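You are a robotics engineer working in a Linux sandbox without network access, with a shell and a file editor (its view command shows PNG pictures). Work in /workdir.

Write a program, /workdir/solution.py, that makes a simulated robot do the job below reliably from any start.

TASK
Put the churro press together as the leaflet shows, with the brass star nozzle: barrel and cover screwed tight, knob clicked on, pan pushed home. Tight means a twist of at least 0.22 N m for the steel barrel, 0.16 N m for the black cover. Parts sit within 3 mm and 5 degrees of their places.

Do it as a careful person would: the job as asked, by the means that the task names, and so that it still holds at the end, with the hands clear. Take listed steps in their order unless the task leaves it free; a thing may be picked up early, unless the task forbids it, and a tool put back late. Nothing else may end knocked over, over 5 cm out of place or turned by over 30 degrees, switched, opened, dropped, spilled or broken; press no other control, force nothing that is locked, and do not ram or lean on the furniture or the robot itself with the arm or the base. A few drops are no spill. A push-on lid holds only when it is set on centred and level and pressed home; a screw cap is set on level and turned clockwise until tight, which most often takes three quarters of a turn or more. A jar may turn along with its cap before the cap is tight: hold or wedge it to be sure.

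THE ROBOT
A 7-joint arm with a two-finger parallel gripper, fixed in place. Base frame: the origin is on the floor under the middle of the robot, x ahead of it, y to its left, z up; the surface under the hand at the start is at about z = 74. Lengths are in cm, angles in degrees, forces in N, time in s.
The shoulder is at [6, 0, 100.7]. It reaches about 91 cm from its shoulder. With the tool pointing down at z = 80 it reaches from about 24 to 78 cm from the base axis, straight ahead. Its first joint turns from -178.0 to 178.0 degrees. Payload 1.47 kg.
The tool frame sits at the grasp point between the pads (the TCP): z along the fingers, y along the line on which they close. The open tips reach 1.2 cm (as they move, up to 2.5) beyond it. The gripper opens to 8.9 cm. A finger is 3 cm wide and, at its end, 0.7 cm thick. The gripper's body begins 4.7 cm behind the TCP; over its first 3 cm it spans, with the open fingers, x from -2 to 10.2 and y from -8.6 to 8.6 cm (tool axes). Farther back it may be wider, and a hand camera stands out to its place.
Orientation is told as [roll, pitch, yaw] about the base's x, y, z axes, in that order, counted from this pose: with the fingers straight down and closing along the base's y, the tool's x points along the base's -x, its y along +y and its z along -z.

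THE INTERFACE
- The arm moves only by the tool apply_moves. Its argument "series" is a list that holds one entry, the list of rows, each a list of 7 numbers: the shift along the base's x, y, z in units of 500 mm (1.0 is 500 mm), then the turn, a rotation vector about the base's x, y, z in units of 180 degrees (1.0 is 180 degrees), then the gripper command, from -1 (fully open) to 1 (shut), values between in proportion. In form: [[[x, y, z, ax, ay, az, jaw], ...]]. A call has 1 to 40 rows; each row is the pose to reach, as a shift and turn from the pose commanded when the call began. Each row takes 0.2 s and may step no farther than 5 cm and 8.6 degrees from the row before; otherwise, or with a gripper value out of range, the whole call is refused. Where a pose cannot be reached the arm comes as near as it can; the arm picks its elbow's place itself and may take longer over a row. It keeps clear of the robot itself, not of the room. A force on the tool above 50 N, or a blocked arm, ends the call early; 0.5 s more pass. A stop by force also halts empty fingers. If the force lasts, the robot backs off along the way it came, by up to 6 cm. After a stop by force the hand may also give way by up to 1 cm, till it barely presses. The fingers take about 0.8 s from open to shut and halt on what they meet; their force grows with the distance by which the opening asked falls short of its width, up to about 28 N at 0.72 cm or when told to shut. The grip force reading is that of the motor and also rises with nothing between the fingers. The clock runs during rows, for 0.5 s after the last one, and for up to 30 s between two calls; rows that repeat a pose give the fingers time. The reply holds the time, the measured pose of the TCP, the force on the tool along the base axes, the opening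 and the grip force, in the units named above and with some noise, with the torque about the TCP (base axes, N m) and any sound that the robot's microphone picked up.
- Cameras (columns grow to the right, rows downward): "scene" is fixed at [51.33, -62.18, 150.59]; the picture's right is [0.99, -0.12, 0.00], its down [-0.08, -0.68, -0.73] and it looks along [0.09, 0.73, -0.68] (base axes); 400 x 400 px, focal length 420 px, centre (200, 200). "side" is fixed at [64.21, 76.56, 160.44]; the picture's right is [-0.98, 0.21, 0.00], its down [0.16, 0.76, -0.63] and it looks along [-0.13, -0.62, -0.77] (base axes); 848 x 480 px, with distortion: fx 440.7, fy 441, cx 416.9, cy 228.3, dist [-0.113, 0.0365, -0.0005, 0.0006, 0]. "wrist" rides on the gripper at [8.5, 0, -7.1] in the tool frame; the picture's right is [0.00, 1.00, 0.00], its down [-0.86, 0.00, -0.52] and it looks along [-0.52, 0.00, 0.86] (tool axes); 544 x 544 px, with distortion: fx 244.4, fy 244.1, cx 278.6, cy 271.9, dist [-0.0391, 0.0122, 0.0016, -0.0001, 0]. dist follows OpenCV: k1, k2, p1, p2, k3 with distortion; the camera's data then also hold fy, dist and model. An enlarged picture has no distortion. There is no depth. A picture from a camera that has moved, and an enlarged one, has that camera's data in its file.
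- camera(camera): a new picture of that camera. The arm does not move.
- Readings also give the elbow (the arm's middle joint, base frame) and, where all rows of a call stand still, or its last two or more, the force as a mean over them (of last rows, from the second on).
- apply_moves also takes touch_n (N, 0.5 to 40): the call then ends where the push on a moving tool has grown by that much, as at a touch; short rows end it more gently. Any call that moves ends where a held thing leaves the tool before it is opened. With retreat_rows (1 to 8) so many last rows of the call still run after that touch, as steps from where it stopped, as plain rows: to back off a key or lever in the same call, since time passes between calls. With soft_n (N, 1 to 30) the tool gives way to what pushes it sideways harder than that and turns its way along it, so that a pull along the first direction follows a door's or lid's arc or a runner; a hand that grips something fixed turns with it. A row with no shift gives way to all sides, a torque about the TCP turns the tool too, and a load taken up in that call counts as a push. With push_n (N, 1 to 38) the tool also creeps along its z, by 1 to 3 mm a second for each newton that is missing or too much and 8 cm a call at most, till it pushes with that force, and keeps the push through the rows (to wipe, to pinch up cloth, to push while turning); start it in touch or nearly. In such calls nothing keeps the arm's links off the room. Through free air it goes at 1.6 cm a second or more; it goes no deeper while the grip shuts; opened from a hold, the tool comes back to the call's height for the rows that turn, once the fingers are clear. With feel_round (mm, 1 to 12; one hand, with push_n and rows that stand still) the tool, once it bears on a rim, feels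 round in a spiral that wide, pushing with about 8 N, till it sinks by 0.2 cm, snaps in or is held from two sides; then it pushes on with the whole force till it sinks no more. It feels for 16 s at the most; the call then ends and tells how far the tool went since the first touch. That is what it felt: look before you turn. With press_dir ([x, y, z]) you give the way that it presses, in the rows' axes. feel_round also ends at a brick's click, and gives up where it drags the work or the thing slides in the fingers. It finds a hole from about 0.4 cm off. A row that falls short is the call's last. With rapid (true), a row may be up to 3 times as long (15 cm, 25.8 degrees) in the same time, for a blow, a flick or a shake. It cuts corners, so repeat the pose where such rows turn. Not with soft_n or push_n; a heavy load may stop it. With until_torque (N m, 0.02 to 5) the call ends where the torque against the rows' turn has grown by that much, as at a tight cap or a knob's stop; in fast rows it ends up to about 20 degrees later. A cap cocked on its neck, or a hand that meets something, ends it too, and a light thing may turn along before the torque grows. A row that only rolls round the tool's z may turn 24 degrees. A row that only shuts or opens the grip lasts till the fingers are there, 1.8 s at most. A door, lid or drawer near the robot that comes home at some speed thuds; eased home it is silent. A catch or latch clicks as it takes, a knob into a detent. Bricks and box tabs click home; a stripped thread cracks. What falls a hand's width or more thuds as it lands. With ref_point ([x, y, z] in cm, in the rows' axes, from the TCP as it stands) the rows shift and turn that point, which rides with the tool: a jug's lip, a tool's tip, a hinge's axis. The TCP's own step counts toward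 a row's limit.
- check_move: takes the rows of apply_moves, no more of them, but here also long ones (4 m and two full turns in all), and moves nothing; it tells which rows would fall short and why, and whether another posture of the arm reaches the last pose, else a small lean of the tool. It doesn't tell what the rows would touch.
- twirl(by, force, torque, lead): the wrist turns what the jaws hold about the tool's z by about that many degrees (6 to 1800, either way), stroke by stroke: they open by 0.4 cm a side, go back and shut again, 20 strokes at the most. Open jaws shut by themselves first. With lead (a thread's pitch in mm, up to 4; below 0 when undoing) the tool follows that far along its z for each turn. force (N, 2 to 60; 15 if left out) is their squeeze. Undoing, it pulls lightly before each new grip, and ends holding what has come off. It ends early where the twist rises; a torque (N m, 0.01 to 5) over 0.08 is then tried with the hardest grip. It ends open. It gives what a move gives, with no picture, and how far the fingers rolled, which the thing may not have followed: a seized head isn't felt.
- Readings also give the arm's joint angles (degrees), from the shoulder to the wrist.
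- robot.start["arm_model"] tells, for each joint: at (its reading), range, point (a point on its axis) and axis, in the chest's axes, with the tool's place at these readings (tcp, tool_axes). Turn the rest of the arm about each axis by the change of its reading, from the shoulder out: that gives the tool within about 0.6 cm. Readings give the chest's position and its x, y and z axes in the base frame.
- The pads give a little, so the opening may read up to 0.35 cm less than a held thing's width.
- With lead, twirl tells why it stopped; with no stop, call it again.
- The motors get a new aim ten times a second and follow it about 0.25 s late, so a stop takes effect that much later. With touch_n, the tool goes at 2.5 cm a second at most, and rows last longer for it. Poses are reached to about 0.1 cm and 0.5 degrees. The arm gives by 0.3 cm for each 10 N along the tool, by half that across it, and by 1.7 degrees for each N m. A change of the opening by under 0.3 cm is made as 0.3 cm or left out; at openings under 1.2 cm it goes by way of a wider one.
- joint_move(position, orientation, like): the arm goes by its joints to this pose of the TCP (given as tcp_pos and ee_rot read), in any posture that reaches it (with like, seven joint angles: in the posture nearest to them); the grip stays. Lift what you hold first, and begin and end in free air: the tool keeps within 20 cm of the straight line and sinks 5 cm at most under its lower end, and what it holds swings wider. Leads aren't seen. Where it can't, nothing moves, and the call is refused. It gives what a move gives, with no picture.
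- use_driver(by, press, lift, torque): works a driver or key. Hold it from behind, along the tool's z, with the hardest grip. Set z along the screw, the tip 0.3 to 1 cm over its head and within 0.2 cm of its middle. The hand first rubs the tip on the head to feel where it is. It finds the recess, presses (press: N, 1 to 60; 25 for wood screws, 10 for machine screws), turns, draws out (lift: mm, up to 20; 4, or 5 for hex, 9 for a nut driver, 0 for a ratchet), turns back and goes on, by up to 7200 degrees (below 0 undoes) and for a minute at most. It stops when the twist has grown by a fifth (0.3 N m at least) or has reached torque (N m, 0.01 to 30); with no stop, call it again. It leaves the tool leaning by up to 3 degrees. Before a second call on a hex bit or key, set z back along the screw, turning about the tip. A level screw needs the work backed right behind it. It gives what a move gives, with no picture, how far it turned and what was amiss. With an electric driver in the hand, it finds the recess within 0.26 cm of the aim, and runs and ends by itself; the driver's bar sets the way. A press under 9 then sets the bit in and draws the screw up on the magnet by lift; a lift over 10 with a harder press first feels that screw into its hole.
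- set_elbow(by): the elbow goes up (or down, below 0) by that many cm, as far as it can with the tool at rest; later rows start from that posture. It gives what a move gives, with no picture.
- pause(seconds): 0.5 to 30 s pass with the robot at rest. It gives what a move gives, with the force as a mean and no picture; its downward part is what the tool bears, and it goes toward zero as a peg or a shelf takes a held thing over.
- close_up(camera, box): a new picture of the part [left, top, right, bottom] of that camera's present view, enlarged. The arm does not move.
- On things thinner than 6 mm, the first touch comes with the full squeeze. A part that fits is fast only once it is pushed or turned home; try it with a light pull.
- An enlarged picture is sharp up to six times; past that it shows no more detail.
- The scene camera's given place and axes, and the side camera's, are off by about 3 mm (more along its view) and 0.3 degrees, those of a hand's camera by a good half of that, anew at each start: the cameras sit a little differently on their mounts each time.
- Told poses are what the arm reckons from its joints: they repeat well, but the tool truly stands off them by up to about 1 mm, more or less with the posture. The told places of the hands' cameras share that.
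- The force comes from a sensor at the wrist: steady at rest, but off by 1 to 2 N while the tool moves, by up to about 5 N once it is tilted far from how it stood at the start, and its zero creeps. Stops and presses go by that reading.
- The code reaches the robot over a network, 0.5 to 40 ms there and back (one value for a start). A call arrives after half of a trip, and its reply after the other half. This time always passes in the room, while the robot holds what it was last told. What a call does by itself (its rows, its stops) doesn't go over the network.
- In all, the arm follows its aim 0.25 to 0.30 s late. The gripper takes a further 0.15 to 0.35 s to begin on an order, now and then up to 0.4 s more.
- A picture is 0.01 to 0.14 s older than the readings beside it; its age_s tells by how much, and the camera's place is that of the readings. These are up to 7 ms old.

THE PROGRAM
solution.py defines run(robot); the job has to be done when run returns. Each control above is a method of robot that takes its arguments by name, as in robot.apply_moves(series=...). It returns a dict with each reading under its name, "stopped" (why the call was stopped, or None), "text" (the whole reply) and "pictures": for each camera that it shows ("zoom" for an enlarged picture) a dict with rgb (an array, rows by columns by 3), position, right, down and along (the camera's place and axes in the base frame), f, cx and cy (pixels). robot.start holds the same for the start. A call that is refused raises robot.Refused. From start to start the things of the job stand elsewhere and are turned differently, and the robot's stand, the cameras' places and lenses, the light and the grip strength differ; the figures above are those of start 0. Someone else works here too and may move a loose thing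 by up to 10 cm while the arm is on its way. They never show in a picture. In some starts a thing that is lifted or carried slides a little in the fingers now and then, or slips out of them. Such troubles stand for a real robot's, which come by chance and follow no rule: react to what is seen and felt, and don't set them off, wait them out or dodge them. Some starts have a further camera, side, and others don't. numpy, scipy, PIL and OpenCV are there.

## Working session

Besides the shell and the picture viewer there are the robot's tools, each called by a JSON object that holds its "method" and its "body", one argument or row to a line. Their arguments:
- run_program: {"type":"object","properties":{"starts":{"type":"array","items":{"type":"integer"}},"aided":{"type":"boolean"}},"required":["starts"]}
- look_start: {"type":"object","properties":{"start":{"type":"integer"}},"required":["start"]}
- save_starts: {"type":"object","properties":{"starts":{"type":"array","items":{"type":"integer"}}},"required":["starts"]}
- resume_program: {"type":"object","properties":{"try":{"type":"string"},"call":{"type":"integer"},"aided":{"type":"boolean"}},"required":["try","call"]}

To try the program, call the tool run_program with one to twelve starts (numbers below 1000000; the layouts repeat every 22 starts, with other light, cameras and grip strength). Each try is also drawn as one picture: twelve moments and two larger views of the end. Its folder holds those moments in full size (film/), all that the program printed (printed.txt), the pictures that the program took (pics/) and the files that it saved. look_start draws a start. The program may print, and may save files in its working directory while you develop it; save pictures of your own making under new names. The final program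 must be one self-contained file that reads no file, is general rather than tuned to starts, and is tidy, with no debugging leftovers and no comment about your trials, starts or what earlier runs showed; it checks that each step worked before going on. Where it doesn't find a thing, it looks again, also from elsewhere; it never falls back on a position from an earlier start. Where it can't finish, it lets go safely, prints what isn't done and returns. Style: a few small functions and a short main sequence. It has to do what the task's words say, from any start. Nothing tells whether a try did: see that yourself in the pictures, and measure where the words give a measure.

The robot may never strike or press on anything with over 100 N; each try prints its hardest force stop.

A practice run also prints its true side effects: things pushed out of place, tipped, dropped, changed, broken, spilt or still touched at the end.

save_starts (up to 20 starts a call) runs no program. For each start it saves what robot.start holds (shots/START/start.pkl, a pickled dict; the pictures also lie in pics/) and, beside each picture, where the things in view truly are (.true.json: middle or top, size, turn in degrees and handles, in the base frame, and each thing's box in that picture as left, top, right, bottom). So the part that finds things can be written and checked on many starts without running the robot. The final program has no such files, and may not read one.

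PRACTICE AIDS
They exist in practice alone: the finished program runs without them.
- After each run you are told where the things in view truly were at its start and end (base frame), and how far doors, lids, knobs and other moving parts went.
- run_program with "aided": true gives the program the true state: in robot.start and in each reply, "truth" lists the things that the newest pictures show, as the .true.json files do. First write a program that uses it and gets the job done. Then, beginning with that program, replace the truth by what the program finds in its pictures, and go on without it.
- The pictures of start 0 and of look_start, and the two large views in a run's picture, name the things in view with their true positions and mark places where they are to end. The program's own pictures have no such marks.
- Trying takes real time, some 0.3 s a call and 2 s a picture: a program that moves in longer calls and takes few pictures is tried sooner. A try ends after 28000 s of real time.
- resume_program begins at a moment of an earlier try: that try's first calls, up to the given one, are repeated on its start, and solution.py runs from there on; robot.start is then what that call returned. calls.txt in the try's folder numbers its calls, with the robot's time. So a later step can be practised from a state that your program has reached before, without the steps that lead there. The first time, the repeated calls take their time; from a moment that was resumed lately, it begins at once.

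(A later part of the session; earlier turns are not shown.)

```bash
cd /workdir && cat src/f_plan.py src/g_moves.py
```

```text
# ---------------------------------------------------------------- planning

PAD_POINTS = list(itertools.product((0, -0.5, 0.5, -1, 1), (1.5, 0.95, 0.7, 0.45, 0.25)))
LINK_RADIUS = 4.6


@dataclass(frozen=True)
class Plan:
    """Take a part from the start pose to the goal pose, with the tool at the hold in the part's own frame."""
    cost: float
    hold: np.ndarray = None
    opening: float = 0.0
    start: np.ndarray = None
    goal: np.ndarray = None
    final: bool = False


@cache
def holds(name):
    """The ways to hold a part, as (cost, hold, opening), the firmest first."""
    part, shape, found = PARTS[name], SHAPES[name], []
    surface = np.vstack([shape.faces, *(corner[0] for corner in shape.corners)])
    for (rank, grip), lean, (aside, depth) in itertools.product(enumerate(part.grips), part.leans, PAD_POINTS):
        hold = shift(*grip) @ tool_axes(0, lean) @ shift(-aside, 0, depth - tip_reach(part.width))
        if Solids([(hold, PALM + finger_blocks(part.width + 0.3))]).room(surface) > 0.03:
            cost = 0.1 * rank + 0.6 * abs(aside) + 0.7 / depth
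            found += [(cost, hold, part.width + 1.6), (cost + 0.8, hold, part.width + 0.8)]
    return sorted(found, key=lambda way: way[0])


class Site:
    """A pose of a part, and how well the hand can work there."""

    def __init__(self, scene, name, poses, final=False):
        part, self.kinematics, self.shunned = PARTS[name], scene.arm.kinematics, scene.shunned
        self.width, self.poses, self.lift = part.width, np.array(poses), part.entry - part.seat + 0.3 if final else 3
        supports = ("plate", "stand", *scene.fitted) if final else ("plate",) * (scene.level_at(poses[0][:3, 3]) > TABLE)
        self.solids = Solids(FURNITURE + scene.placed((name,)))
        self.neighbours = Solids([(shift(z=-1000), PLATE.blocks)] + scene.placed((name, *supports)))

    def best(self, hold, opening, bound):
        """The cheapest of the poses for a hold, as (cost, pose), if one costs less than the bound."""
        tools, best = self.poses @ hold, (bound, None)
        costs = self.rough_costs(tools, opening, bound)
        for index in np.argsort(costs):
            if costs[index] >= best[0]:
                break
            cost = costs[index] + self.closer_cost(tools[index], opening, best[0] - costs[index])
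            best = min(best, (cost, self.poses[index]), key=lambda choice: choice[0])
        return best

    def rough_costs(self, tools, opening, bound):
        slack = self.kinematics.slack(shift(z=self.lift) @ tools)
        lean = np.degrees(np.arccos(np.clip(-tools[:, 2, 2], -1, 1)))
        outward = (unit(np.cross(tools[:, :3, 1], -UP)) * unit(tools[:, :3, 3] * [1, 1, 0])).sum(1)
        costs = (lean / 35) ** 2 + (tools[:, 2, 1] / 0.2) ** 2 + 0.4 * (1 - outward) + 0.5 / np.maximum(slack, 0.1)
        costs += 5 * np.minimum(unit(CAMERA) @ tools[:, 2, :3].T - 0.3, 0) ** 2
        for tool in self.shunned:
            costs += 1.5 * (np.abs(tools - tool) < [0.4, 0.4, 0.4, 2]).all((1, 2))
        costs[(slack < 0.4) | (lean > 85) | (costs > bound)] = np.inf
        fair = np.flatnonzero(np.isfinite(costs))
        if len(fair):
            tips = [(x, side * (gap / 2 + out), tip_reach(gap), 1) for gap, out in ((self.width, 0), (opening, 0.7))
                    for side in (-1, 1) for x in (-PAD, 0, PAD)]
            points = (tools[fair] @ np.transpose(tips)).transpose(0, 2, 1)[..., :3].reshape(-1, 3)
            costs[fair[self.solids.distance(points).reshape(len(fair), -1).min(1) < 0.11]] = np.inf
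        return costs

    def closer_cost(self, tool, opening, bound):
        fingers, cost = carry(tool, finger_skin(opening)), 0.0
        for solids, points, least, ample in ((self.neighbours, fingers, 0.2, 1.5), (self.solids, fingers, 0.11, 0.11),
                                             (self.solids, carry(tool, HAND_SKIN), 0.4, 2.5)):
            room = min(solids.room(points - back * tool[:3, 2], ample) for back in (0, 3, 6))
            cost += 0.7 / max(room, least) - 0.7 / ample
            if room < least or cost > bound:
                return np.inf
        joints = self.kinematics.solve(tool)
        if joints is None or self.solids.room(self.kinematics.links(joints)[1], 10) < LINK_RADIUS + 1:
            return np.inf
        return cost + ((joints[3:] / [148, 120, 110, 160]) ** [24, 2, 4, 4]).sum() + np.exp(-(joints[5] / 12) ** 2)


def spun(name, pose, rolls=(0,)):
    """The poses in which a part looks the same, also tipped up over either side."""
    shape = SHAPES[name]
    tipped = [about((0, -np.sign(roll) * (shape.radius + shape.core[1]), 0), turn(X, roll)) for roll in rolls]
    return [pose @ turn(UP, yaw) @ tip for yaw in range(0, 360, 15 if shape.round else 180) for tip in tipped]


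def free_spot(scene, name, near):
    """A place on the table within easy reach, well away from other things."""
    spots = np.array([(x, y, TABLE + 1) for x in range(38, 64, 2) for y in range(-40, 45, 2)
                      if 42 < np.hypot(x, y) < 64 and scene.inside_table((x, y)) > 5 + SHAPES[name].span])
    if not len(spots):
        raise Setback("no free spot on the table")
    room = np.minimum(Solids(scene.placed((name,))).distance(spots), 8 + SHAPES[name].span)
    way = np.linalg.norm(spots - near[:3, 3], axis=1) + np.linalg.norm(spots - scene.stand[:3, 3], axis=1)
    return spots[np.argmax(room - 0.04 * way), :2]


def on_press(scene, name, height):
    return scene.stand @ shift(PAN_HOME if name == "pan" else 0, 0, height)


def make_plan(scene, name, detour):
    """The best next move of a part: to its place, or at the cost of a detour to where and how it is easier to take.

    With no cost for a detour, the part is only to be moved aside.
    """
    shape, spot = SHAPES[name], free_spot(scene, name, scene.loose[name])
    source, best = Site(scene, name, spun(name, scene.loose[name], PARTS[name].rolls)), Plan(detour + 35)
    goals = [(0, spun(name, on_press(scene, name, PARTS[name].seat)), True)] if detour else []
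    for lean in shape.leans:
        ways = [shape.resting(*spot, TABLE, lean, yaw) for yaw in range(0, 360, 15)]
        if not 0 < lean < 180 or tilt(scene.loose[name]) > 20:
            rolled = [way @ turn(UP, roll) for way in ways for roll in (0, 180)] if lean % 180 else ways
            goals.append((detour + 10 * (lean > 0) + lean / 30, rolled, False))
    for extra, poses, final in goals:
        target = Site(scene, name, poses, final)
        for cost, hold, opening in holds(name):
            if extra + cost > best.cost:
                break
            if final and PARTS[name].twist and np.abs(hold[:2, 2:]).max() > 0.01:
                continue
            left = best.cost - extra - cost
            if np.isfinite(target.rough_costs(target.poses @ hold, opening, left)).any():
                taking, start = source.best(hold, opening, left)
                putting, goal = target.best(hold, opening, left - taking) if start is not None else (0, None)
                if goal is not None:
                    best = Plan(extra + cost + taking + putting, hold, opening, start, goal, final)
    if best.hold is None:
        raise Setback(f"no way to take the {name}")
    return best


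def hemmed_in(scene, name):
    """Whether the press, as it will stand when a part's turn comes, leaves no good way to take that part."""
    earlier, later = list(itertools.takewhile(lambda other: other != name, PARTS)), copy.copy(scene)
    if name not in scene.loose or distance(scene.loose[name], scene.stand) > 18:
        return False
    later.fitted = {other: on_press(scene, other, PARTS[other].home) for other in earlier}
    later.loose = {other: pose for other, pose in scene.loose.items() if other not in earlier}
    try:
        return make_plan(later, name, 0).cost > make_plan(scene, name, 0).cost + 3
    except Setback:
        return True
# ---------------------------------------------------------------- moving about

def raised(kinematics, tool, height):
    """The tool's pose at no less than a height, drawn in as far as the reach demands."""
    tool = shift(z=max(0, height - tool[2, 3])) @ tool
    while height > TABLE and kinematics.slack(tool) < 1:
        tool = shift(*-unit(tool[:3, 3] * [1, 1, 0])) @ tool
    return tool


def way_is_clear(scene, start, end, solids, least):
    """Whether hand, load and arm keep their distance between two postures; near the ends less will do."""
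    arm, rooms, places = scene.arm, [], []
    points = np.vstack([HAND_SKIN, finger_skin(round(arm.gap, 1))] +
                       ([carry(scene.in_hand, SHAPES[scene.held].skin)] if scene.held else []))
    for joints in np.linspace(start, end, 3 + int(np.abs(end - start).max() / 3)):
        tool, balls = arm.kinematics.links(joints)
        rooms.append(min(solids.room(carry(tool, points)), solids.room(balls, 10) - LINK_RADIUS))
        places.append(tool[:3, 3])
    needs = [0.7 * rooms[i] - 0.1 + 0.15 * np.linalg.norm(np.array(places) - places[i], axis=1) for i in (0, -1)]
    return (rooms >= np.clip(np.minimum(*needs), least, 2.5)).all()


def route(scene, tool):
    """Postures that lead to a pose, over the top of whatever is or may have been put in between."""
    arm, kinematics = scene.arm, scene.arm.kinematics
    tallest = max([4] + [SHAPES[name].height for name in PARTS if name not in (*scene.fitted, scene.held)])
    near = Solids(FURNITURE + scene.placed()), -2
    far = Solids([(shift(z=tallest) @ pose, blocks) for pose, blocks in FURNITURE] + scene.placed()), 0.5
    for height in (TABLE, *range(85, 125, 3)):
        poses = [raised(kinematics, arm.pose, height), raised(kinematics, tool, height), tool]
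        way = [arm.joints if distance(poses[0], arm.pose) < 0.01 else kinematics.solve(poses[0], arm.joints)]
        way = [arm.joints, *way, kinematics.solve(poses[1]), kinematics.solve(tool)]
        if any(joints is None for joints in way):
            continue
        legs = zip(way, way[1:], (near, far if distance(*poses[:2]) > 10 else near, near))
        legs = [(start, end, *room) for start, end, room in legs if np.abs(end - start).max() > 0.1]
        if all(way_is_clear(scene, *leg) for leg in legs):
            return [leg[1] for leg in legs]
    return None


def travel(scene, tool):
    if (postures := route(scene, tool)) is None:
        raise Setback("no clear way for the arm")
    for joints in postures:
        scene.arm.swing(joints)


def viewpoint(point, far, yaw, slant=0.0):
    """The tool's pose with the camera that far from a point, looking down at it and back by the slant."""
    axes = tool_axes(yaw, CAMERA_LEAN - slant)
    return shift(*point + far * carry(axes @ turn(Y, -CAMERA_LEAN), -UP)) @ axes @ shift(*-CAMERA)


def each_view(scene, tools):
    """Go to each of some poses of the tool in turn, leaving out those that the arm has no way to."""
    for tool in tools:
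        if np.hypot(*tool[:2, 3]) > 30 and route(scene, tool) is not None:
            travel(scene, tool)
            yield tool


def overviews(scene, places):
    tools = [viewpoint(np.array([x, y, TABLE]), 42, heading([x - 6, y])) for x, y in places]
    return (scene.overview() for _ in each_view(scene, tools))


def sides(scene, point, far):
    ways = (0, 22), (0, -22), (60, 22), (-60, 22), (60, -22), (-60, -22), (0, -40)
    return each_view(scene, [viewpoint(point, far, heading(point) + aside, slant) for aside, slant in ways])


def survey(scene):
    """Find the stand, the leaflet and the loose things."""
    views = list(overviews(scene, OVERVIEWS))
    more = overviews(scene, MORE_OVERVIEWS)
    while not scene.find_stand(views):
        views.append(next(more, None))
        if views[-1] is None:
            raise Setback("the stand is nowhere to be seen")
    scene.find_table(views)
    scene.find_leaflet(views)
    scene.take_stock(views, SHAPES)
    while len(scene.loose) < len(SHAPES) and (view := next(more, None)):
        scene.refresh(view)


def confirm(scene, name):
    """Look at a part and its neighbours from close by; tells whether it lies where it is thought to."""
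    for _ in itertools.islice(sides(scene, carry(scene.loose[name], SHAPES[name].middle), 30), 3):
        scene.refresh(scene.overview())
        score, pose = scene.inspect(name, scene.loose[name])
        if score > FAIR:
            scene.loose[name] = pose
            return True
    del scene.loose[name]
    return False


def locate(scene, name):
    """Make sure where and how a part lies; search the table and the press for it if need be."""
    last = scene.loose.get(name, scene.arm.pose)
    if name in scene.loose and confirm(scene, name):
        return
    for view in overviews(scene, sorted(OVERVIEWS + MORE_OVERVIEWS, key=lambda xy: np.hypot(*(xy - last[:2, 3])))):
        guesses = [pose for on_stand in (False, True) for score, pose in scene.search(view, name, on_stand) if score > FAINT]
        guesses = [scene.inspect(name, pose) for pose in (*guesses, on_press(scene, name, PARTS[name].seat))]
        score, pose = max(guesses, key=lambda guess: guess[0])
        if score > FAINT:
            scene.loose[name] = pose
            if confirm(scene, name):
                return
    raise Setback(f"the {name} is nowhere to be seen")


def calibrate(scene):
    """Find how the camera sits on its mount, and where the boss is, from views of the boss from three sides."""
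    top, rows, sights = shift(z=BOSS_TOP), [], []
    for yaw, aside, back in ((-80, 2, 3), (0, 0, -2), (80, -2, 3)):
        boss = scene.stand @ top
        travel(scene, shift(*boss[:3, 3]) @ tool_axes(heading(boss[:, 3]) + yaw) @ shift(-2 - back, aside, -5))
        agreement, seen = scene.measure("stand", BORE, boss, FREE)
        if agreement < SURE:
            raise Setback("the boss is not clear to see")
        ray = unit(seen[:3, 3] - scene.view.eye)
        weights = np.eye(3) - 0.7 * np.outer(ray, ray)
        rows.append(weights @ np.c_[np.eye(3)[:, :2], -scene.view.camera[:3, :3]])
        sights.append(weights @ (seen[:3, 3] - boss[2, 3] * UP))
    x, y, *error = np.linalg.lstsq(np.vstack(rows), np.hstack(sights), rcond=None)[0]
    scene.stand[:2, 3] = x, y
    scene.mount_error += error
```

```bash
cd /workdir && cat src/h_hands.py src/i_steps.py
```

```text
# ---------------------------------------------------------------- taking and putting

def back_off(arm, by=4.0):
    goal = arm.pose @ shift(z=-by)
    if not arm.slide(goal):
        arm.slide(goal)


def held_pose(scene):
    return scene.arm.pose @ scene.in_hand


def bring(scene, pose, **options):
    """Take the held part straight to a pose; tells whether nothing stopped it."""
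    free = scene.arm.slide(pose @ inverse(scene.in_hand), **options)
    if "left the tool" in scene.arm.reading["text"]:
        raise Setback(f"the {scene.held} has slipped out")
    return free


def lift(scene):
    """Draw the held part off the table, or out of the press."""
    pose, part = held_pose(scene), PARTS[scene.held]
    x, y, z = carry(inverse(scene.stand), pose[:3, 3])
    if scene.held == "pan" and x > PAN_HOME - PAN_RUN and abs(y) < 2:
        pose = shift(*(PAN_HOME - PAN_RUN - 2 - x) * scene.stand[:3, 0] + 0.2 * UP) @ pose
        bring(scene, pose, pace=0.5, touch_n=10)
    bring(scene, shift(z=max(part.entry + 1 - z, 1) if np.hypot(x, y) < 2 else 3) @ pose, pace=1)


def take(scene, name, plan):
    """Look once more from close by, grip the part and lift it."""
    arm, part, shape = scene.arm, PARTS[name], SHAPES[name]
    scene.plan = plan
    arm.grip(plan.opening)
    depth = min(tip_reach(part.width) - carry(inverse(plan.hold), shape.skin)[:, 2].min(), 5)
    travel(scene, plan.start @ plan.hold @ shift(z=-depth - 2.5))
    agreement, pose = scene.measure(name, shape, scene.loose[name], RESTING)
    if agreement < SURE:
        raise Setback(f"the {name} is not where it was")
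    tool = pose @ inverse(scene.loose[name]) @ plan.start @ plan.hold
    scene.loose[name] = pose
    if not all(arm.slide(tool @ shift(z=-back), touch_n=5) for back in (depth + 0.7, 0.5, 0)) and distance(arm.pose, tool) > 0.3:
        back_off(arm)
        raise Setback(f"the fingers met something at the {name}")
    arm.grip(0)
    if abs(arm.gap - part.width) > 0.5:
        arm.grip(plan.opening)
        back_off(arm)
        raise Setback(f"the fingers missed the {name}")
    del scene.loose[name]
    scene.held, scene.in_hand = name, shift(*carry(inverse(arm.pose), tool[:3, 3]) * [1, 0, 1]) @ inverse(plan.hold)
    lift(scene)


def check_hold(scene):
    """See how the held part sits in the fingers."""
    name, tool = scene.held, scene.arm.pose
    agreement, pose = scene.measure(name, SHAPES[name], tool @ scene.in_hand, IN_HAND, 0.5, tool[:3, :3])
    if agreement < SURE or abs(scene.arm.gap - PARTS[name].width) > 0.5:
        raise Setback(f"the {name} has slipped")
    scene.in_hand = inverse(tool) @ pose


def let_go(scene):
    opening = max(scene.plan.opening, min(scene.arm.gap + 0.8, FULL_GAP))
    depth = tip_reach(opening) - carry(scene.in_hand, SHAPES[scene.held].skin)[:, 2].min()
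    scene.arm.grip(opening)
    scene.held = None
    back_off(scene.arm, min(depth, 5) + 2)


def set_down(scene, goal, look=True):
    """Lower the held part until it bears on the table, and leave it there."""
    name = scene.held
    travel(scene, shift(z=3) @ goal @ inverse(scene.in_hand))
    if look:
        check_hold(scene)
    if bring(scene, shift(z=0.8) @ goal, pace=0.5, touch_n=4):
        bring(scene, shift(z=-1) @ goal, pace=0.15, touch_n=3)
    let_go(scene)
    scene.loose[name] = goal


def free_hand(scene):
    """After a setback: put down what is still held, the way up that it lay before."""
    arm, plan = scene.arm, scene.plan
    arm.call("pause", seconds=2)
    if plan:
        scene.shunned += [plan.start @ plan.hold, plan.goal @ plan.hold]
    if scene.held and arm.gap > 0.3:
        lift(scene)
        spot, before = free_spot(scene, scene.held, arm.pose), plan.start[:3, 3]
        way_up = turn(UP, heading(spot) - heading(before)) @ shift(*-before) @ plan.start
        set_down(scene, shift(*spot, TABLE - SHAPES[scene.held].lowest(way_up)) @ way_up, look=False)
    scene.held = scene.plan = None
# ---------------------------------------------------------------- fitting

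def line_up(scene, goal):
    """Hold the part just over its place, going by pictures of both from the same posture; gives the place."""
    part, (mate, shape, height) = PARTS[scene.held], PARTS[scene.held].mate
    over = shift(z=part.entry - part.seat + 2) @ goal @ inverse(scene.in_hand)
    travel(scene, raised(scene.arm.kinematics, shift(*-4 * unit(np.cross(over[:3, 1], -UP))) @ over, over[2, 3]))
    check_hold(scene)
    agreement, seen = scene.measure(mate, shape, {"stand": scene.stand, **scene.fitted}[mate] @ shift(z=height), LEVEL, 0.5)
    if agreement < SURE:
        raise Setback(f"the {mate} is not clear to see")
    goal = shift(*seen[:2, 3] - goal[:2, 3]) @ goal
    for above in (1.0, 0.4, 0.3):
        bring(scene, shift(z=part.entry - part.seat + above) @ goal, pace=1.5, touch_n=6)
    return goal


def set_on(scene, goal):
    """Lower the held part onto the press, feeling round where it is caught."""
    name = scene.held
    for _ in range(3):
        bring(scene, shift(z=-0.6) @ line_up(scene, goal), pace=0.2, touch_n=4)
        for allowed in (-1 if PARTS[name].twist else 0.12, 0.25):
            if held_pose(scene)[2, 3] > goal[2, 3] + allowed:
                scene.arm.push_down(6, 3, feel_round=3)
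        if held_pose(scene)[2, 3] < goal[2, 3] + 0.25 and scene.arm.gap > 0.3:
            return
        lift(scene)
    raise Setback(f"the {name} does not go on")


def screw_down(scene):
    """Turn the held part until it is tight; undo it if it binds on the way."""
    arm, name, part = scene.arm, scene.held, PARTS[scene.held]
    for _ in range(3):
        if "rose to the torque" in arm.call("twirl", by=720, torque=part.twist, lead=10 * THREAD_PITCH)["text"]:
            if held_pose(scene)[2, 3] < TABLE + (part.seat + part.home) / 2:
                return
            break
    arm.call("twirl", by=-1440, lead=-10 * THREAD_PITCH)
    arm.grip(0)
    raise Setback(f"the {name} does not take the thread")


def press(scene, name, gap, axes, is_home):
    """Push a part down with the finger tips, harder and harder until it is home."""
    arm = scene.arm
    tool = shift(*on_press(scene, name, PARTS[name].home + SHAPES[name].height)[:3, 3]) @ axes @ shift(z=-tip_reach(gap))
    arm.slide(shift(z=2.5) @ tool)
    arm.grip(gap)
    arm.slide(tool, pace=0.15, touch_n=3)
    for force in (10, 20, 30, 38):
        arm.push_down(force, 10)
        if home := is_home(arm.pose[2, 3] - tool[2, 3]):
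            break
    back_off(arm, 3)
    arm.grip(6)
    if not home:
        raise Setback(f"the {name} does not go home")


def slide_in(scene, goal):
    """Run the held pan between the rails up to the stop, and set it down there."""
    ahead = scene.stand[:3, 0]
    travel(scene, shift(*3 * UP - (PAN_RUN + 3) * ahead) @ goal @ inverse(scene.in_hand))
    check_hold(scene)
    bring(scene, shift(*0.3 * UP - PAN_RUN * ahead) @ goal, touch_n=5)
    bring(scene, shift(*0.3 * UP - 0.5 * ahead) @ goal, pace=0.3, touch_n=12)
    bring(scene, shift(z=-0.8) @ held_pose(scene), pace=0.1, touch_n=2)
    for force in (5, 12):
        if not bring(scene, shift(*1.5 * ahead) @ held_pose(scene), pace=0.1, touch_n=force) and distance(held_pose(scene), goal) < 0.35:
            return
    raise Setback("the pan does not go home")


def check_place(scene, name):
    """See that a part sits in its place, from other sides too if it is not plain."""
    home = on_press(scene, name, PARTS[name].home)
    for _ in itertools.chain([None], sides(scene, carry(home, SHAPES[name].middle), 25)):
        agreement, seen = scene.measure(name, SHAPES[name], home, RESTING, 0.5)
        if agreement > SURE and distance(seen, home) < 0.4:
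            return
    del scene.fitted[name]
    raise Setback(f"the {name} is not in its place")


def fit(scene, plan):
    """Put the held part in its place and make it fast."""
    arm, name = scene.arm, scene.held
    arm.clicked = False
    (slide_in if name == "pan" else set_on)(scene, plan.goal)
    if PARTS[name].twist:
        screw_down(scene)
    scene.loose[name] = held_pose(scene)
    let_go(scene)
    if name == "gasket":
        press(scene, name, 3.8, tool_axes(heading(np.cross(arm.pose[:3, 1], -UP))), lambda left: left < 0.15)
    if name == "knob":
        press(scene, name, 0.0, shift(*-arm.pose[:3, 3]) @ arm.pose, lambda left: arm.clicked)
    del scene.loose[name]
    scene.fitted[name] = on_press(scene, name, PARTS[name].home)
    check_place(scene, name)


# ---------------------------------------------------------------- the job

def move(scene, name, detour):
    """Take a part once: to its place if that can be done, else to a better spot on the table."""
    locate(scene, name)
    plan = make_plan(scene, name, detour)
    take(scene, name, plan)
    if plan.final:
        fit(scene, plan)
    else:
        set_down(scene, plan.goal)


def attempt(scene, step, *arguments):
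    """Run a step; tells whether it worked, and leaves the hand free if not."""
    try:
        step(scene, *arguments)
        return True
    except Setback as trouble:
        print(f"Setback: {trouble}.")
        free_hand(scene)
        return False


def assemble(scene):
    if not any(attempt(scene, survey) and attempt(scene, calibrate) for _ in range(3)):
        return
    for name in PARTS:
        for other in PARTS:
            if other != name and hemmed_in(scene, other):
                attempt(scene, move, other, 0)
        if not any(attempt(scene, move, name, 6 + 3 * count) and name in scene.fitted for count in range(9)):
            return


def run(robot):
    scene = Scene(Arm(robot))
    try:
        assemble(scene)
        next(overviews(scene, OVERVIEWS), None)
    except Setback as trouble:
        print(f"Stopped: {trouble}.")
    left = [name for name in PARTS if name not in scene.fitted]
    print(f"Not done: {', '.join(left)}." if left else "The churro press is put together.")
```

```bash
cd /workdir && cat x_log.py off.py lg.sh build.sh ed.py ti.py tune.py; ls runs | tail -8
```

```text
import pickle, time, os
np.set_printoptions(suppress=True,precision=2,linewidth=200)
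_call=Arm.call; _N=[0]
def _log(*a): print(f"[{_N[0]}]",*a,flush=True)
_ask=Arm.ask
def ask(self,control,**k):
    _N[0]+=1
    return _ask(self,control,**k)
Arm.ask=ask
def call(self,control,**k):
    r=_call(self,control,**k)
    if control=='joint_move' and np.abs(np.array(k['like'])-r['joint angles']).max()>8: _log('POSTURE',np.array(k['like']),np.array(r['joint angles']))
    opts={a:b for a,b in k.items() if a not in('series','position','orientation','like')}
    if opts or r['stopped'] or (control=='apply_moves' and not np.any(np.array(k['series'][0])[:,:6])):
        extra=[l for l in r['text'].split('\n') if not l.startswith(('time','tcp_pos','ee_rot','ft_','mean force','finger_gap','gripper_force','joint','elbow','chest'))]
        _log(control[:5],opts,np.array(r['tcp_pos']),'F',np.array(r['ft_force']),'T',np.array(r['ft_torque']),'gap',r['finger_gap'],r['gripper_force'],' | '.join(e[:170].replace('the force on the tool changed by as much as was asked; the commanded pose now lies on the row\'s line, as far along as the tool got','TOUCH') for e in extra))
    return r
Arm.call=call
def _bgr(view): return np.ascontiguousarray(np.uint8(np.clip(view.image[:,:,::-1],0,255)))
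def _draw(im,view,shape,pose,solids,col):
    for u in view.outline(shape,pose,solids)[1]: cv2.circle(im,tuple(np.int32(u*16)),20,col,-1,cv2.LINE_AA,4)
_measure=Scene.measure
def measure(self,name,shape,pose,doubt,reach=1.0,axes=np.eye(3)):
    a,p=_measure(self,name,shape,pose,doubt,reach,axes)
    m=shape.middle; d=axes.T@(carry(p,m)-carry(pose,m))
    _log('  measure',name,'held' if name==self.held else '',f"{a:.2f}",'at',p[:3,3],'d',d,'turn',axes.T@turn_between(pose,p))
    im=_bgr(self.view); _draw(im,self.view,shape,p,self.screens((name,)),(0,255,0))
    cv2.imwrite(f"m{_N[0]:03d}_{name.replace(' ','_')}.jpg",im)
    v=self.view
    pickle.dump(dict(image=np.uint8(v.image),camera=v.camera,focal=v.focal,centre=v.centre,white=v.white,name=name,guess=pose,fit=p,doubt=doubt,reach=reach,axes=axes,state=_state(self)),open(f"m{_N[0]:03d}.pkl",'wb'))
    return a,p
Scene.measure=measure
def _state(s): return dict({k:getattr(s,k) for k in('mount_error','white','stand','leaflet','table','loose','fitted','held','in_hand','shunned')},pose=s.arm.pose,gap=s.arm.gap,jaw=s.arm.jaw,joints=s.arm.joints)
def mark(s,label):
    _log('==',label,'t',s.arm.reading['time']); pickle.dump(_state(s),open(f"s{_N[0]:03d}.pkl",'wb'))
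def restore(robot,path,first):
    st=pickle.load(open(path,'rb')); now=robot.start
    class R: start=pickle.load(open(f'/workdir/shots/{first}/start.pkl','rb'))
    arm=Arm(R); arm.robot=robot; arm.jaw=st.pop('jaw'); st.pop("pose"); st.pop("gap"); st.pop("joints",0)
    arm.call('pause',seconds=0.5)
    s=Scene(arm); s.__dict__.update(st); return s
def describe(p):
    a,b=p.start@p.hold,p.goal@p.hold
    f=lambda t:f"lean {tilt(t@FINGERS_DOWN):.0f} cam {heading(np.cross(t[:3,1],-UP)):.0f}"
    return f"cost {p.cost:.1f} final {p.final} from {p.start[:3,3]} tilt {tilt(p.start):.0f} pick[{f(a)}] put[{f(b)}] goal {p.goal[:3,3]} tcp {p.hold[:3,3]} open {p.opening:.1f}"
_plan=make_plan
def make_plan(scene,name,*a,**k):
    p=_plan(scene,name,*a,**k)
    if a[0]: _log('PLAN',name,describe(p))
    return p

_inspect=Scene.inspect
def inspect(self,name,pose):
    a,p=_inspect(self,name,pose); shape=SHAPES[name]
    _log('  inspect',name,f"{a:.2f}",'mid',carry(p,shape.middle),f"tilt {tilt(p):.0f}",'moved',carry(p,shape.middle)-carry(pose,shape.middle),f"was {tilt(pose):.0f}")
    im=_bgr(self.view); _draw(im,self.view,shape,p,self.screens((name,)),(0,255,0)); cv2.imwrite(f"i{_N[0]:03d}_{name}.jpg",im); v=self.view
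    pickle.dump(dict(image=np.uint8(v.image),camera=v.camera,focal=v.focal,centre=v.centre,white=v.white,name=name,guess=pose,fit=p,state=_state(self)),open(f"i{_N[0]:03d}.pkl",'wb'))
    return a,p
Scene.inspect=inspect
_stock=Scene.take_stock
def take_stock(self,views,names):
    _stock(self,views,names)
    if names: _log('STOCK',{n:(*map(float,carry(self.loose[n],SHAPES[n].middle)[:2].round(1)),round(tilt(self.loose[n])),round(float(self.support(views,n,self.loose[n]) or 0),2)) if n in self.loose else None for n in names})
Scene.take_stock=take_stock
_over=Scene.overview
def overview(self):
    v=_over(self)
    pickle.dump(dict(image=np.uint8(v.image),camera=v.camera,focal=v.focal,centre=v.centre,white=v.white,name='',state=_state(self)),open(f"o{_N[0]:03d}.pkl",'wb'))
    return v
Scene.overview=overview
def _wrap(fn):
    f=globals()[fn]
    def g(scene,*a,**k):
        if fn in('move','fit'): mark(scene,f"{fn} {a[0] if fn=='move' else scene.held} cpu {time.process_time():.0f}")
        r=f(scene,*a,**k)
        if fn=='calibrate': _log('CAL',scene.mount_error,scene.stand[:3,3],round(heading(scene.stand[:,0]),2),'leaflet',None if scene.leaflet is None else scene.leaflet[:2,3])
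        if fn in('set_on','screw_down','slide_in'): _log(' ',fn,'foot',carry(inverse(scene.stand),held_pose(scene)[:3,3]))
        return r
    globals()[fn]=g
for _f in('move','fit','calibrate','set_on','screw_down','slide_in'): _wrap(_f)
_lines=[]
import builtins
def print(*a,**k):
    s=' '.join(map(str,a))
    with open('log.txt','a') as f: f.write((s if s.startswith('[') else f'[{_N[0]}] !! {s}')+'\n')
    if not s.startswith('['): builtins.print(f'[{_N[0]}]',s,flush=True)
from dev import *
np.set_printoptions(suppress=True,precision=2,linewidth=200)
def offline(path,first):
    st=pickle.load(open(path,'rb')); st=st.get('state',st)
    class R: start=pickle.load(open(f'/workdir/shots/{first}/start.pkl','rb'))
    arm=Arm(R); pose=st.pop('pose'); j=st.pop('joints',None)
    if j is None: j=arm.kinematics.solve(pose)
    def put(pose,j):
        arm.reading=dict(arm.reading,tcp_pos=pose[:3,3],ee_rot=Rotation.from_matrix((pose@FINGERS_DOWN)[:3,:3]).as_euler('xyz',degrees=True)); arm.reading['joint angles']=j
    arm.reading=dict(arm.reading,finger_gap=st.pop('gap')); st.pop('jaw',0); put(pose,j)
    def swing(j): print('swing',j,arm.kinematics.forward(j)[0][:3,3]); put(arm.kinematics.forward(j)[0],j)
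    arm.swing=swing
    s=Scene(arm); s.__dict__.update(st); return s
#!/bin/bash
# lg.sh run [from to]: compact log
awk -v a=${2:-0} -v b=${3:-99999} '{n=substr($1,2)+0} n>=a&&n<=b' runs/$1/log.txt | grep -v "apply {} .*[0-9] $\|apply {'touch_n': [56]}.*[0-9] $" | sed -e "s/ T \[[^]]*\]//; s/'press_dir': \[0, 0, -1\]//; s/; the commanded pose.*//; s/it sank and bears again, or is held from two sides/SANK/; s/the tool went since the first touch/went/; s/stopped in row [0-9]*: //; s/  */ /g; s/stopped: the twist at the wrist rose to the torque asked for/TIGHT/; s/turn \[-\?0\. -\?0\. *[-0-9.]* *\]//" | cut -c1-175
#!/bin/bash
# build.sh [extra files]: joins the modules into solution.py
python3 - "$@" <<'PY'
import sys,glob
parts=[open(f).read().strip('\n') for f in sorted(glob.glob('/workdir/src/*.py'))]
open('/workdir/core.py','w').write('\n\n\n'.join(parts)+'\n')
parts+=[open(f).read().strip('\n') for f in sys.argv[1:]]
open('/workdir/solution.py','w').write('\n\n\n'.join(parts)+'\n')
PY
def sub(f,a,b):
    f='/workdir/'+f; s=open(f).read(); assert s.count(a)==1,(f,a,s.count(a)); open(f,'w').write(s.replace(a,b))
def between(f,a,b,new):
    """replace from the start of a up to (not including) b; b None = end of file"""
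    f='/workdir/'+f; s=open(f).read(); assert s.count(a)==1,(f,a,s.count(a)); i=s.index(a); j=len(s) if b is None else s.index(b,i+1)
    open(f,'w').write(s[:i]+new+s[j:])
from tune import *
import sys
for f in sys.argv[1:]:
    d=load(f); s=d['scene']; s.close_up=lambda *a:d['view']; n=d['name']
    t0=time.time(); a,p=s.inspect(n,d['guess']); print(f[5:],n,round(a,2),carry(p,SHAPES[n].middle).round(2),round(tilt(p)),round(time.time()-t0,1))
from dev import *
from scipy.optimize import least_squares
def load(f,cal=None):
    d=pickle.load(open(f,'rb')); cam=d['camera']
    if cal is not None: cam=cam@shift(*-d['state']['mount_error'])@shift(*cal[:3])@turn(cal[3:6])
    d['view']=View(np.float32(d['image']),cam,d['focal'],d['centre'],d['white'])
    class A: pose=d['state']['pose']; gap=d['state']['gap']
    s=Scene(A); s.__dict__.update({k:v for k,v in d['state'].items() if k not in('pose','gap','joints','jaw')}); d['scene']=s; d['screens']=s.screens((d['name'],))
    return d
def rings(d,shape,pose,rz,reach=6):
    """for each (r,z): fit radius and centre offset with z fixed"""
    v=d['view']; out=[]
    for r,z in rz:
        q=np.array([r,0,0.])
        for it in range(3):
            P,al=shape.ring(q[0],z,0.08); o=np.cross(al,UP); P0,_=shape.ring(r,z,0.08)
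            P=P+[q[1],q[2],0]
            base=shape.ring(r,z,0.08)[0]
            a=np.linspace(0,2*np.pi,120,endpoint=False); o=np.c_[np.cos(a),np.sin(a),0*a]
            base=r*o+z*UP; ok=shape.shows(base,carry(inverse(pose),v.eye))&~d['screens'].hide(carry(pose,base),v.eye)
            f=lambda q:v.project(carry(pose,q[0]*o+[q[1],q[2],z]))
            u=f(q); ok&=v.holds(u)
            if ok.sum()<10: break
            n=unit(f(q+[0,0,0])-v.project(carry(pose,q[0]*(o+0.01*np.cross(UP,o))+[q[1],q[2],z])))[:,::-1]*[1,-1]
            dd,c=v.nearest_edges(u,n,reach); t=(u*n).sum(1)+dd
            s=least_squares(lambda w:np.r_[(c*((f(w)*n).sum(1)-t))[ok],w[1:]*(1 if ok.mean()>.7 else 1000)],q,loss='cauchy',f_scale=1); q=s.x
        out.append(f"({r:.3f},{z:.2f})->r {q[0]:.3f} off {q[1]:+.3f},{q[2]:+.3f} vis {ok.mean():.1f} clear {c[ok].mean() if ok.any() else 0:.1f}")
    return out
CAL0=np.array([0.008,-0.097,-0.043,0.063,-0.222,0.19])
if __name__=='__main__':
    for f,z in (('016',74),('024',None),('032',79.19),('036',74)):
        d=load(f'runs/009_start0/m{f}.pkl',CAL0); sh=SHAPES[d['name']]; pose=d['guess'].copy()
        if z: pose=shift(*d['fit'][:2,3],z)
        pose=refine(d['view'],sh,pose,LEVEL,d['screens'],0.3)[1]
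        print(f,d['name'],pose[:3,3],pose[:3,3]-d['guess'][:3,3])
        for l in rings(d,sh,pose,[c for c in sh.outline if c[0]>0]): print('    ',l)
025_start0
026_start0
027_start0
028_start0
029_start0
029_start1
030_start0
030_start1
```

```bash
cd /workdir && ./build.sh x_log.py
```

```text
(no output)
```

{"method": "run_program", "body": {
  "starts": [2,3,4,5,6,7]
}}

```text
start 2: the program ran to its end; ended at 667 s after 302 calls; force stops 0; side effects: none; picture: runs/031_start2/film.png
truly, at the start (base frame, cm): brass star nozzle middle [79.7, 27.8, 75.6], turned 100.0 degrees; orange gasket middle [81.6, 9.3, 74.5], turned 123.0 degrees; white plunger middle [63.7, -20.1, 80.5], turned -114.0 degrees; wooden palm disc middle [53.1, -16.8, 74.7], turned 164.0 degrees; steel drip pan middle [47.7, -36.3, 74.9], turned 115.0 degrees; steel barrel middle [68.1, 15.3, 76.8], turned 159.0 degrees; black cover middle [40.8, -17.9, 74.8], turned -37.0 degrees; red knob middle [48.6, 2.6, 75.1], turned -76.0 degrees; plain steel nozzle middle [58.0, 18.2, 76.0], turned -90.0 degrees; nozzle block middle [58.0, 22.0, 75.3], turned -90.0 degrees
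truly, at the end (base frame, cm): brass star nozzle middle [66.0, 0.0, 80.8], turned 106.0 degrees; orange gasket middle [66.1, 0.0, 81.9], turned -174.0 degrees; white plunger middle [66.0, 0.0, 88.9], turned -97.0 degrees; wooden palm disc middle [66.1, 0.0, 93.6], turned 178.0 degrees; steel drip pan middle [64.0, 0.0, 75.5], turned 90.0 degrees; steel barrel middle [66.0, 0.0, 85.1], turned -45.0 degrees; black cover middle [66.0, 0.0, 89.6], turned -4.0 degrees; red knob middle [66.0, 0.0, 95.5], turned -63.0 degrees; plain steel nozzle middle [58.0, 18.2, 76.0], turned -90.0 degrees; nozzle block middle [58.0, 22.0, 75.3], turned -90.0 degrees
[261] Setback: no clear way for the arm.
[302] The churro press is put together.

start 3: the program ran to its end; ended at 269 s after 194 calls; force stops 0; side effects: none; picture: runs/031_start3/film.png
truly, at the start (base frame, cm): brass star nozzle middle [46.9, 23.0, 75.6], turned -72.0 degrees; orange gasket middle [65.1, 50.2, 74.5], turned 46.0 degrees; white plunger middle [69.3, 24.2, 80.5], turned -170.0 degrees; wooden palm disc middle [44.2, -6.0, 74.7], turned 124.0 degrees; steel drip pan middle [68.3, -6.5, 74.9], turned 16.0 degrees; steel barrel middle [65.4, 36.4, 76.8], turned -91.0 degrees; black cover middle [79.4, 1.5, 74.8], turned 79.0 degrees; red knob middle [59.3, -23.2, 75.1], turned 157.0 degrees
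truly, at the end (base frame, cm): brass star nozzle middle [42.3, 8.0, 75.6], turned -12.0 degrees; orange gasket middle [65.1, 50.2, 74.5], turned 46.0 degrees; white plunger middle [69.3, 24.2, 80.5], turned -170.0 degrees; wooden palm disc middle [44.2, -6.0, 74.7], turned 124.0 degrees; steel drip pan middle [68.3, -6.5, 74.9], turned 16.0 degrees; steel barrel middle [65.4, 36.4, 76.8], turned -91.0 degrees; black cover middle [79.4, 1.5, 74.8], turned 79.0 degrees; red knob middle [59.3, -23.2, 75.1], turned 157.0 degrees; plain steel nozzle middle [58.0, 28.2, 76.0], turned -90.0 degrees; nozzle block middle [58.0, 32.0, 75.3], turned -90.0 degrees
[31] Setback: the arm was stopped on its way: the held thing left the tool; the commanded pose is now the measured one.
[194] Not done: nozzle, gasket, barrel, plunger, cover, disc, knob, pan.

start 4: the program ran to its end; ended at 329 s after 177 calls; force stops 2, the hardest at 84 N; side effects: ch barrel is still touched; picture: runs/031_start4/film.png
truly, at the start (base frame, cm): brass star nozzle middle [60.3, 29.3, 75.6], turned 57.0 degrees; orange gasket middle [74.0, 3.2, 74.5], turned -47.0 degrees; white plunger middle [81.1, 25.8, 80.5], turned -134.0 degrees; wooden palm disc middle [52.5, 9.7, 74.7], turned 170.0 degrees; steel drip pan middle [56.4, -2.8, 74.9], turned 149.0 degrees; steel barrel middle [73.4, 43.0, 76.8], turned -8.0 degrees; black cover middle [74.5, -16.4, 74.8], turned -74.0 degrees; red knob middle [70.8, 9.9, 75.1], turned -3.0 degrees
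truly, at the end (base frame, cm): brass star nozzle middle [65.9, 20.0, 80.8], turned 87.0 degrees; orange gasket middle [66.0, 20.0, 81.9], turned -39.0 degrees; white plunger middle [81.1, 25.8, 80.5], turned -134.0 degrees; wooden palm disc middle [52.5, 9.7, 74.7], turned 170.0 degrees; steel drip pan middle [56.4, -2.8, 74.9], turned 149.0 degrees; steel barrel middle [66.0, 20.0, 85.7], turned 115.0 degrees; black cover middle [74.5, -16.4, 74.8], turned -74.0 degrees; red knob middle [70.8, 9.9, 75.1], turned -3.0 degrees; plain steel nozzle middle [58.0, 38.2, 76.0], turned -90.0 degrees; nozzle block middle [58.0, 42.0, 75.3], turned -90.0 degrees; leaflet middle [98.0, 9.1, 87.3], turned -95.0 degrees
[124] Setback: the arm was stopped on its way: the held thing left the tool; the commanded pose is now the measured one.
[174] Setback: the arm was stopped on its way: the force on the tool passed its limit at 54 N (the readings are from after the stop); the commanded pose is now the measured one.
[177] Stopped: the arm was stopped on its way: the force on the tool passed its limit at 84 N (the readings are from after the stop); the commanded pose is now the measured one.
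[177] Not done: barrel, plunger, cover, disc, knob, pan.

start 5: the program ran to its end; ended at 761 s after 371 calls; force stops 0; side effects: ch pan is still touched; picture: runs/031_start5/film.png
truly, at the start (base frame, cm): brass star nozzle middle [38.0, 13.3, 75.6], turned 3.0 degrees; orange gasket middle [67.1, -8.8, 74.5], turned 107.0 degrees; white plunger middle [77.7, -17.6, 80.5], turned -34.0 degrees; wooden palm disc middle [52.2, -6.3, 74.7], turned 114.0 degrees; steel drip pan middle [56.6, -32.5, 74.9], turned 86.0 degrees; steel barrel middle [74.1, 17.3, 76.8], turned -38.0 degrees; black cover middle [77.2, -6.4, 74.8], turned 11.0 degrees; red knob middle [59.0, -19.2, 75.1], turned 76.0 degrees
truly, at the end (base frame, cm): brass star nozzle middle [66.0, 5.0, 80.8], turned -7.0 degrees; orange gasket middle [66.0, 5.0, 81.9], turned 107.0 degrees; white plunger middle [66.0, 5.0, 88.9], turned -15.0 degrees; wooden palm disc middle [66.0, 4.9, 93.6], turned 68.0 degrees; steel drip pan middle [54.8, 4.8, 78.9], turned 89.0 degrees; steel barrel middle [66.0, 5.0, 85.1], turned 104.0 degrees; black cover middle [66.0, 5.0, 89.6], turned 6.0 degrees; red knob middle [66.0, 5.0, 95.5], turned 91.0 degrees; plain steel nozzle middle [58.0, 23.2, 76.0], turned -90.0 degrees; nozzle block middle [58.0, 27.0, 75.3], turned -90.0 degrees
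[126] Setback: the fingers missed the barrel.
[313] Setback: no clear way for the arm.
[336] Setback: no clear way for the arm.
[368] Setback: the pan does not go home.
[371] Stopped: no clear way for the arm.
[371] Not done: pan.

start 6: the program ran to its end; ended at 794 s after 388 calls; force stops 0; side effects: none; picture: runs/031_start6/film.png
truly, at the start (base frame, cm): brass star nozzle middle [59.5, 6.4, 76.2], turned -152.0 degrees; orange gasket middle [73.4, 18.9, 74.5], turned -154.0 degrees; white plunger middle [66.4, -12.7, 80.5], turned -144.0 degrees; wooden palm disc middle [75.9, 9.2, 74.7], turned 78.0 degrees; steel drip pan middle [78.6, -32.7, 74.9], turned 104.0 degrees; steel barrel middle [69.2, 35.0, 76.8], turned 62.0 degrees; black cover middle [57.1, -7.5, 74.8], turned 108.0 degrees; red knob middle [74.3, -21.0, 75.1], turned -136.0 degrees; plain steel nozzle middle [58.0, 23.2, 76.0], turned -90.0 degrees
truly, at the end (base frame, cm): brass star nozzle middle [66.0, 5.0, 80.8], turned -155.0 degrees; orange gasket middle [66.1, 5.0, 81.9], turned -174.0 degrees; white plunger middle [66.0, 5.0, 88.9], turned -123.0 degrees; wooden palm disc middle [66.0, 5.0, 93.6], turned 47.0 degrees; steel drip pan middle [64.0, 4.9, 75.5], turned 90.0 degrees; steel barrel middle [66.0, 5.0, 85.1], turned -30.0 degrees; black cover middle [66.0, 5.0, 89.6], turned 171.0 degrees; red knob middle [66.0, 5.0, 95.5], turned -122.0 degrees; plain steel nozzle middle [58.0, 23.2, 76.0], turned -90.0 degrees; nozzle block middle [58.0, 27.0, 75.3], turned -90.0 degrees
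[314] Setback: no clear way for the arm.
[347] Setback: no clear way for the arm.
[388] The churro press is put together.

start 7: the program ran to its end; ended at 243 s after 180 calls; force stops 0; side effects: none; picture: runs/031_start7/film.png
truly, at the start (base frame, cm): brass star nozzle middle [57.3, 39.6, 75.6], turned -38.0 degrees; orange gasket middle [47.2, 25.1, 74.5], turned -72.0 degrees; white plunger middle [69.6, -15.9, 80.5], turned 61.0 degrees; wooden palm disc middle [69.8, -24.5, 74.7], turned -138.0 degrees; steel drip pan middle [55.7, -34.1, 74.9], turned 46.0 degrees; steel barrel middle [74.4, 23.9, 76.8], turned 56.0 degrees; black cover middle [66.5, -39.2, 74.8], turned 100.0 degrees; red knob middle [52.8, -20.8, 75.1], turned 59.0 degrees; nozzle block middle [58.0, 22.0, 75.3], turned -90.0 degrees; plain steel nozzle middle [58.0, 18.2, 76.0], turned -90.0 degrees
truly, at the end (base frame, cm): brass star nozzle middle [42.0, -8.0, 75.6], turned -102.0 degrees; orange gasket middle [47.2, 25.1, 74.5], turned -72.0 degrees; white plunger middle [69.6, -15.9, 80.5], turned 61.0 degrees; wooden palm disc middle [69.8, -24.5, 74.7], turned -138.0 degrees; steel drip pan middle [55.7, -34.1, 74.9], turned 46.0 degrees; steel barrel middle [74.4, 23.9, 76.8], turned 56.0 degrees; black cover middle [66.5, -39.2, 74.8], turned 100.0 degrees; red knob middle [52.8, -20.8, 75.1], turned 59.0 degrees; plain steel nozzle middle [58.0, 18.2, 76.0], turned -90.0 degrees; nozzle block middle [58.0, 22.0, 75.3], turned -90.0 degrees
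[32] Setback: the arm was stopped on its way: the held thing left the tool; the commanded pose is now the measured one.
[63] Setback: no way to take the nozzle.
[180] Not done: nozzle, gasket, barrel, plunger, cover, disc, knob, pan.
```

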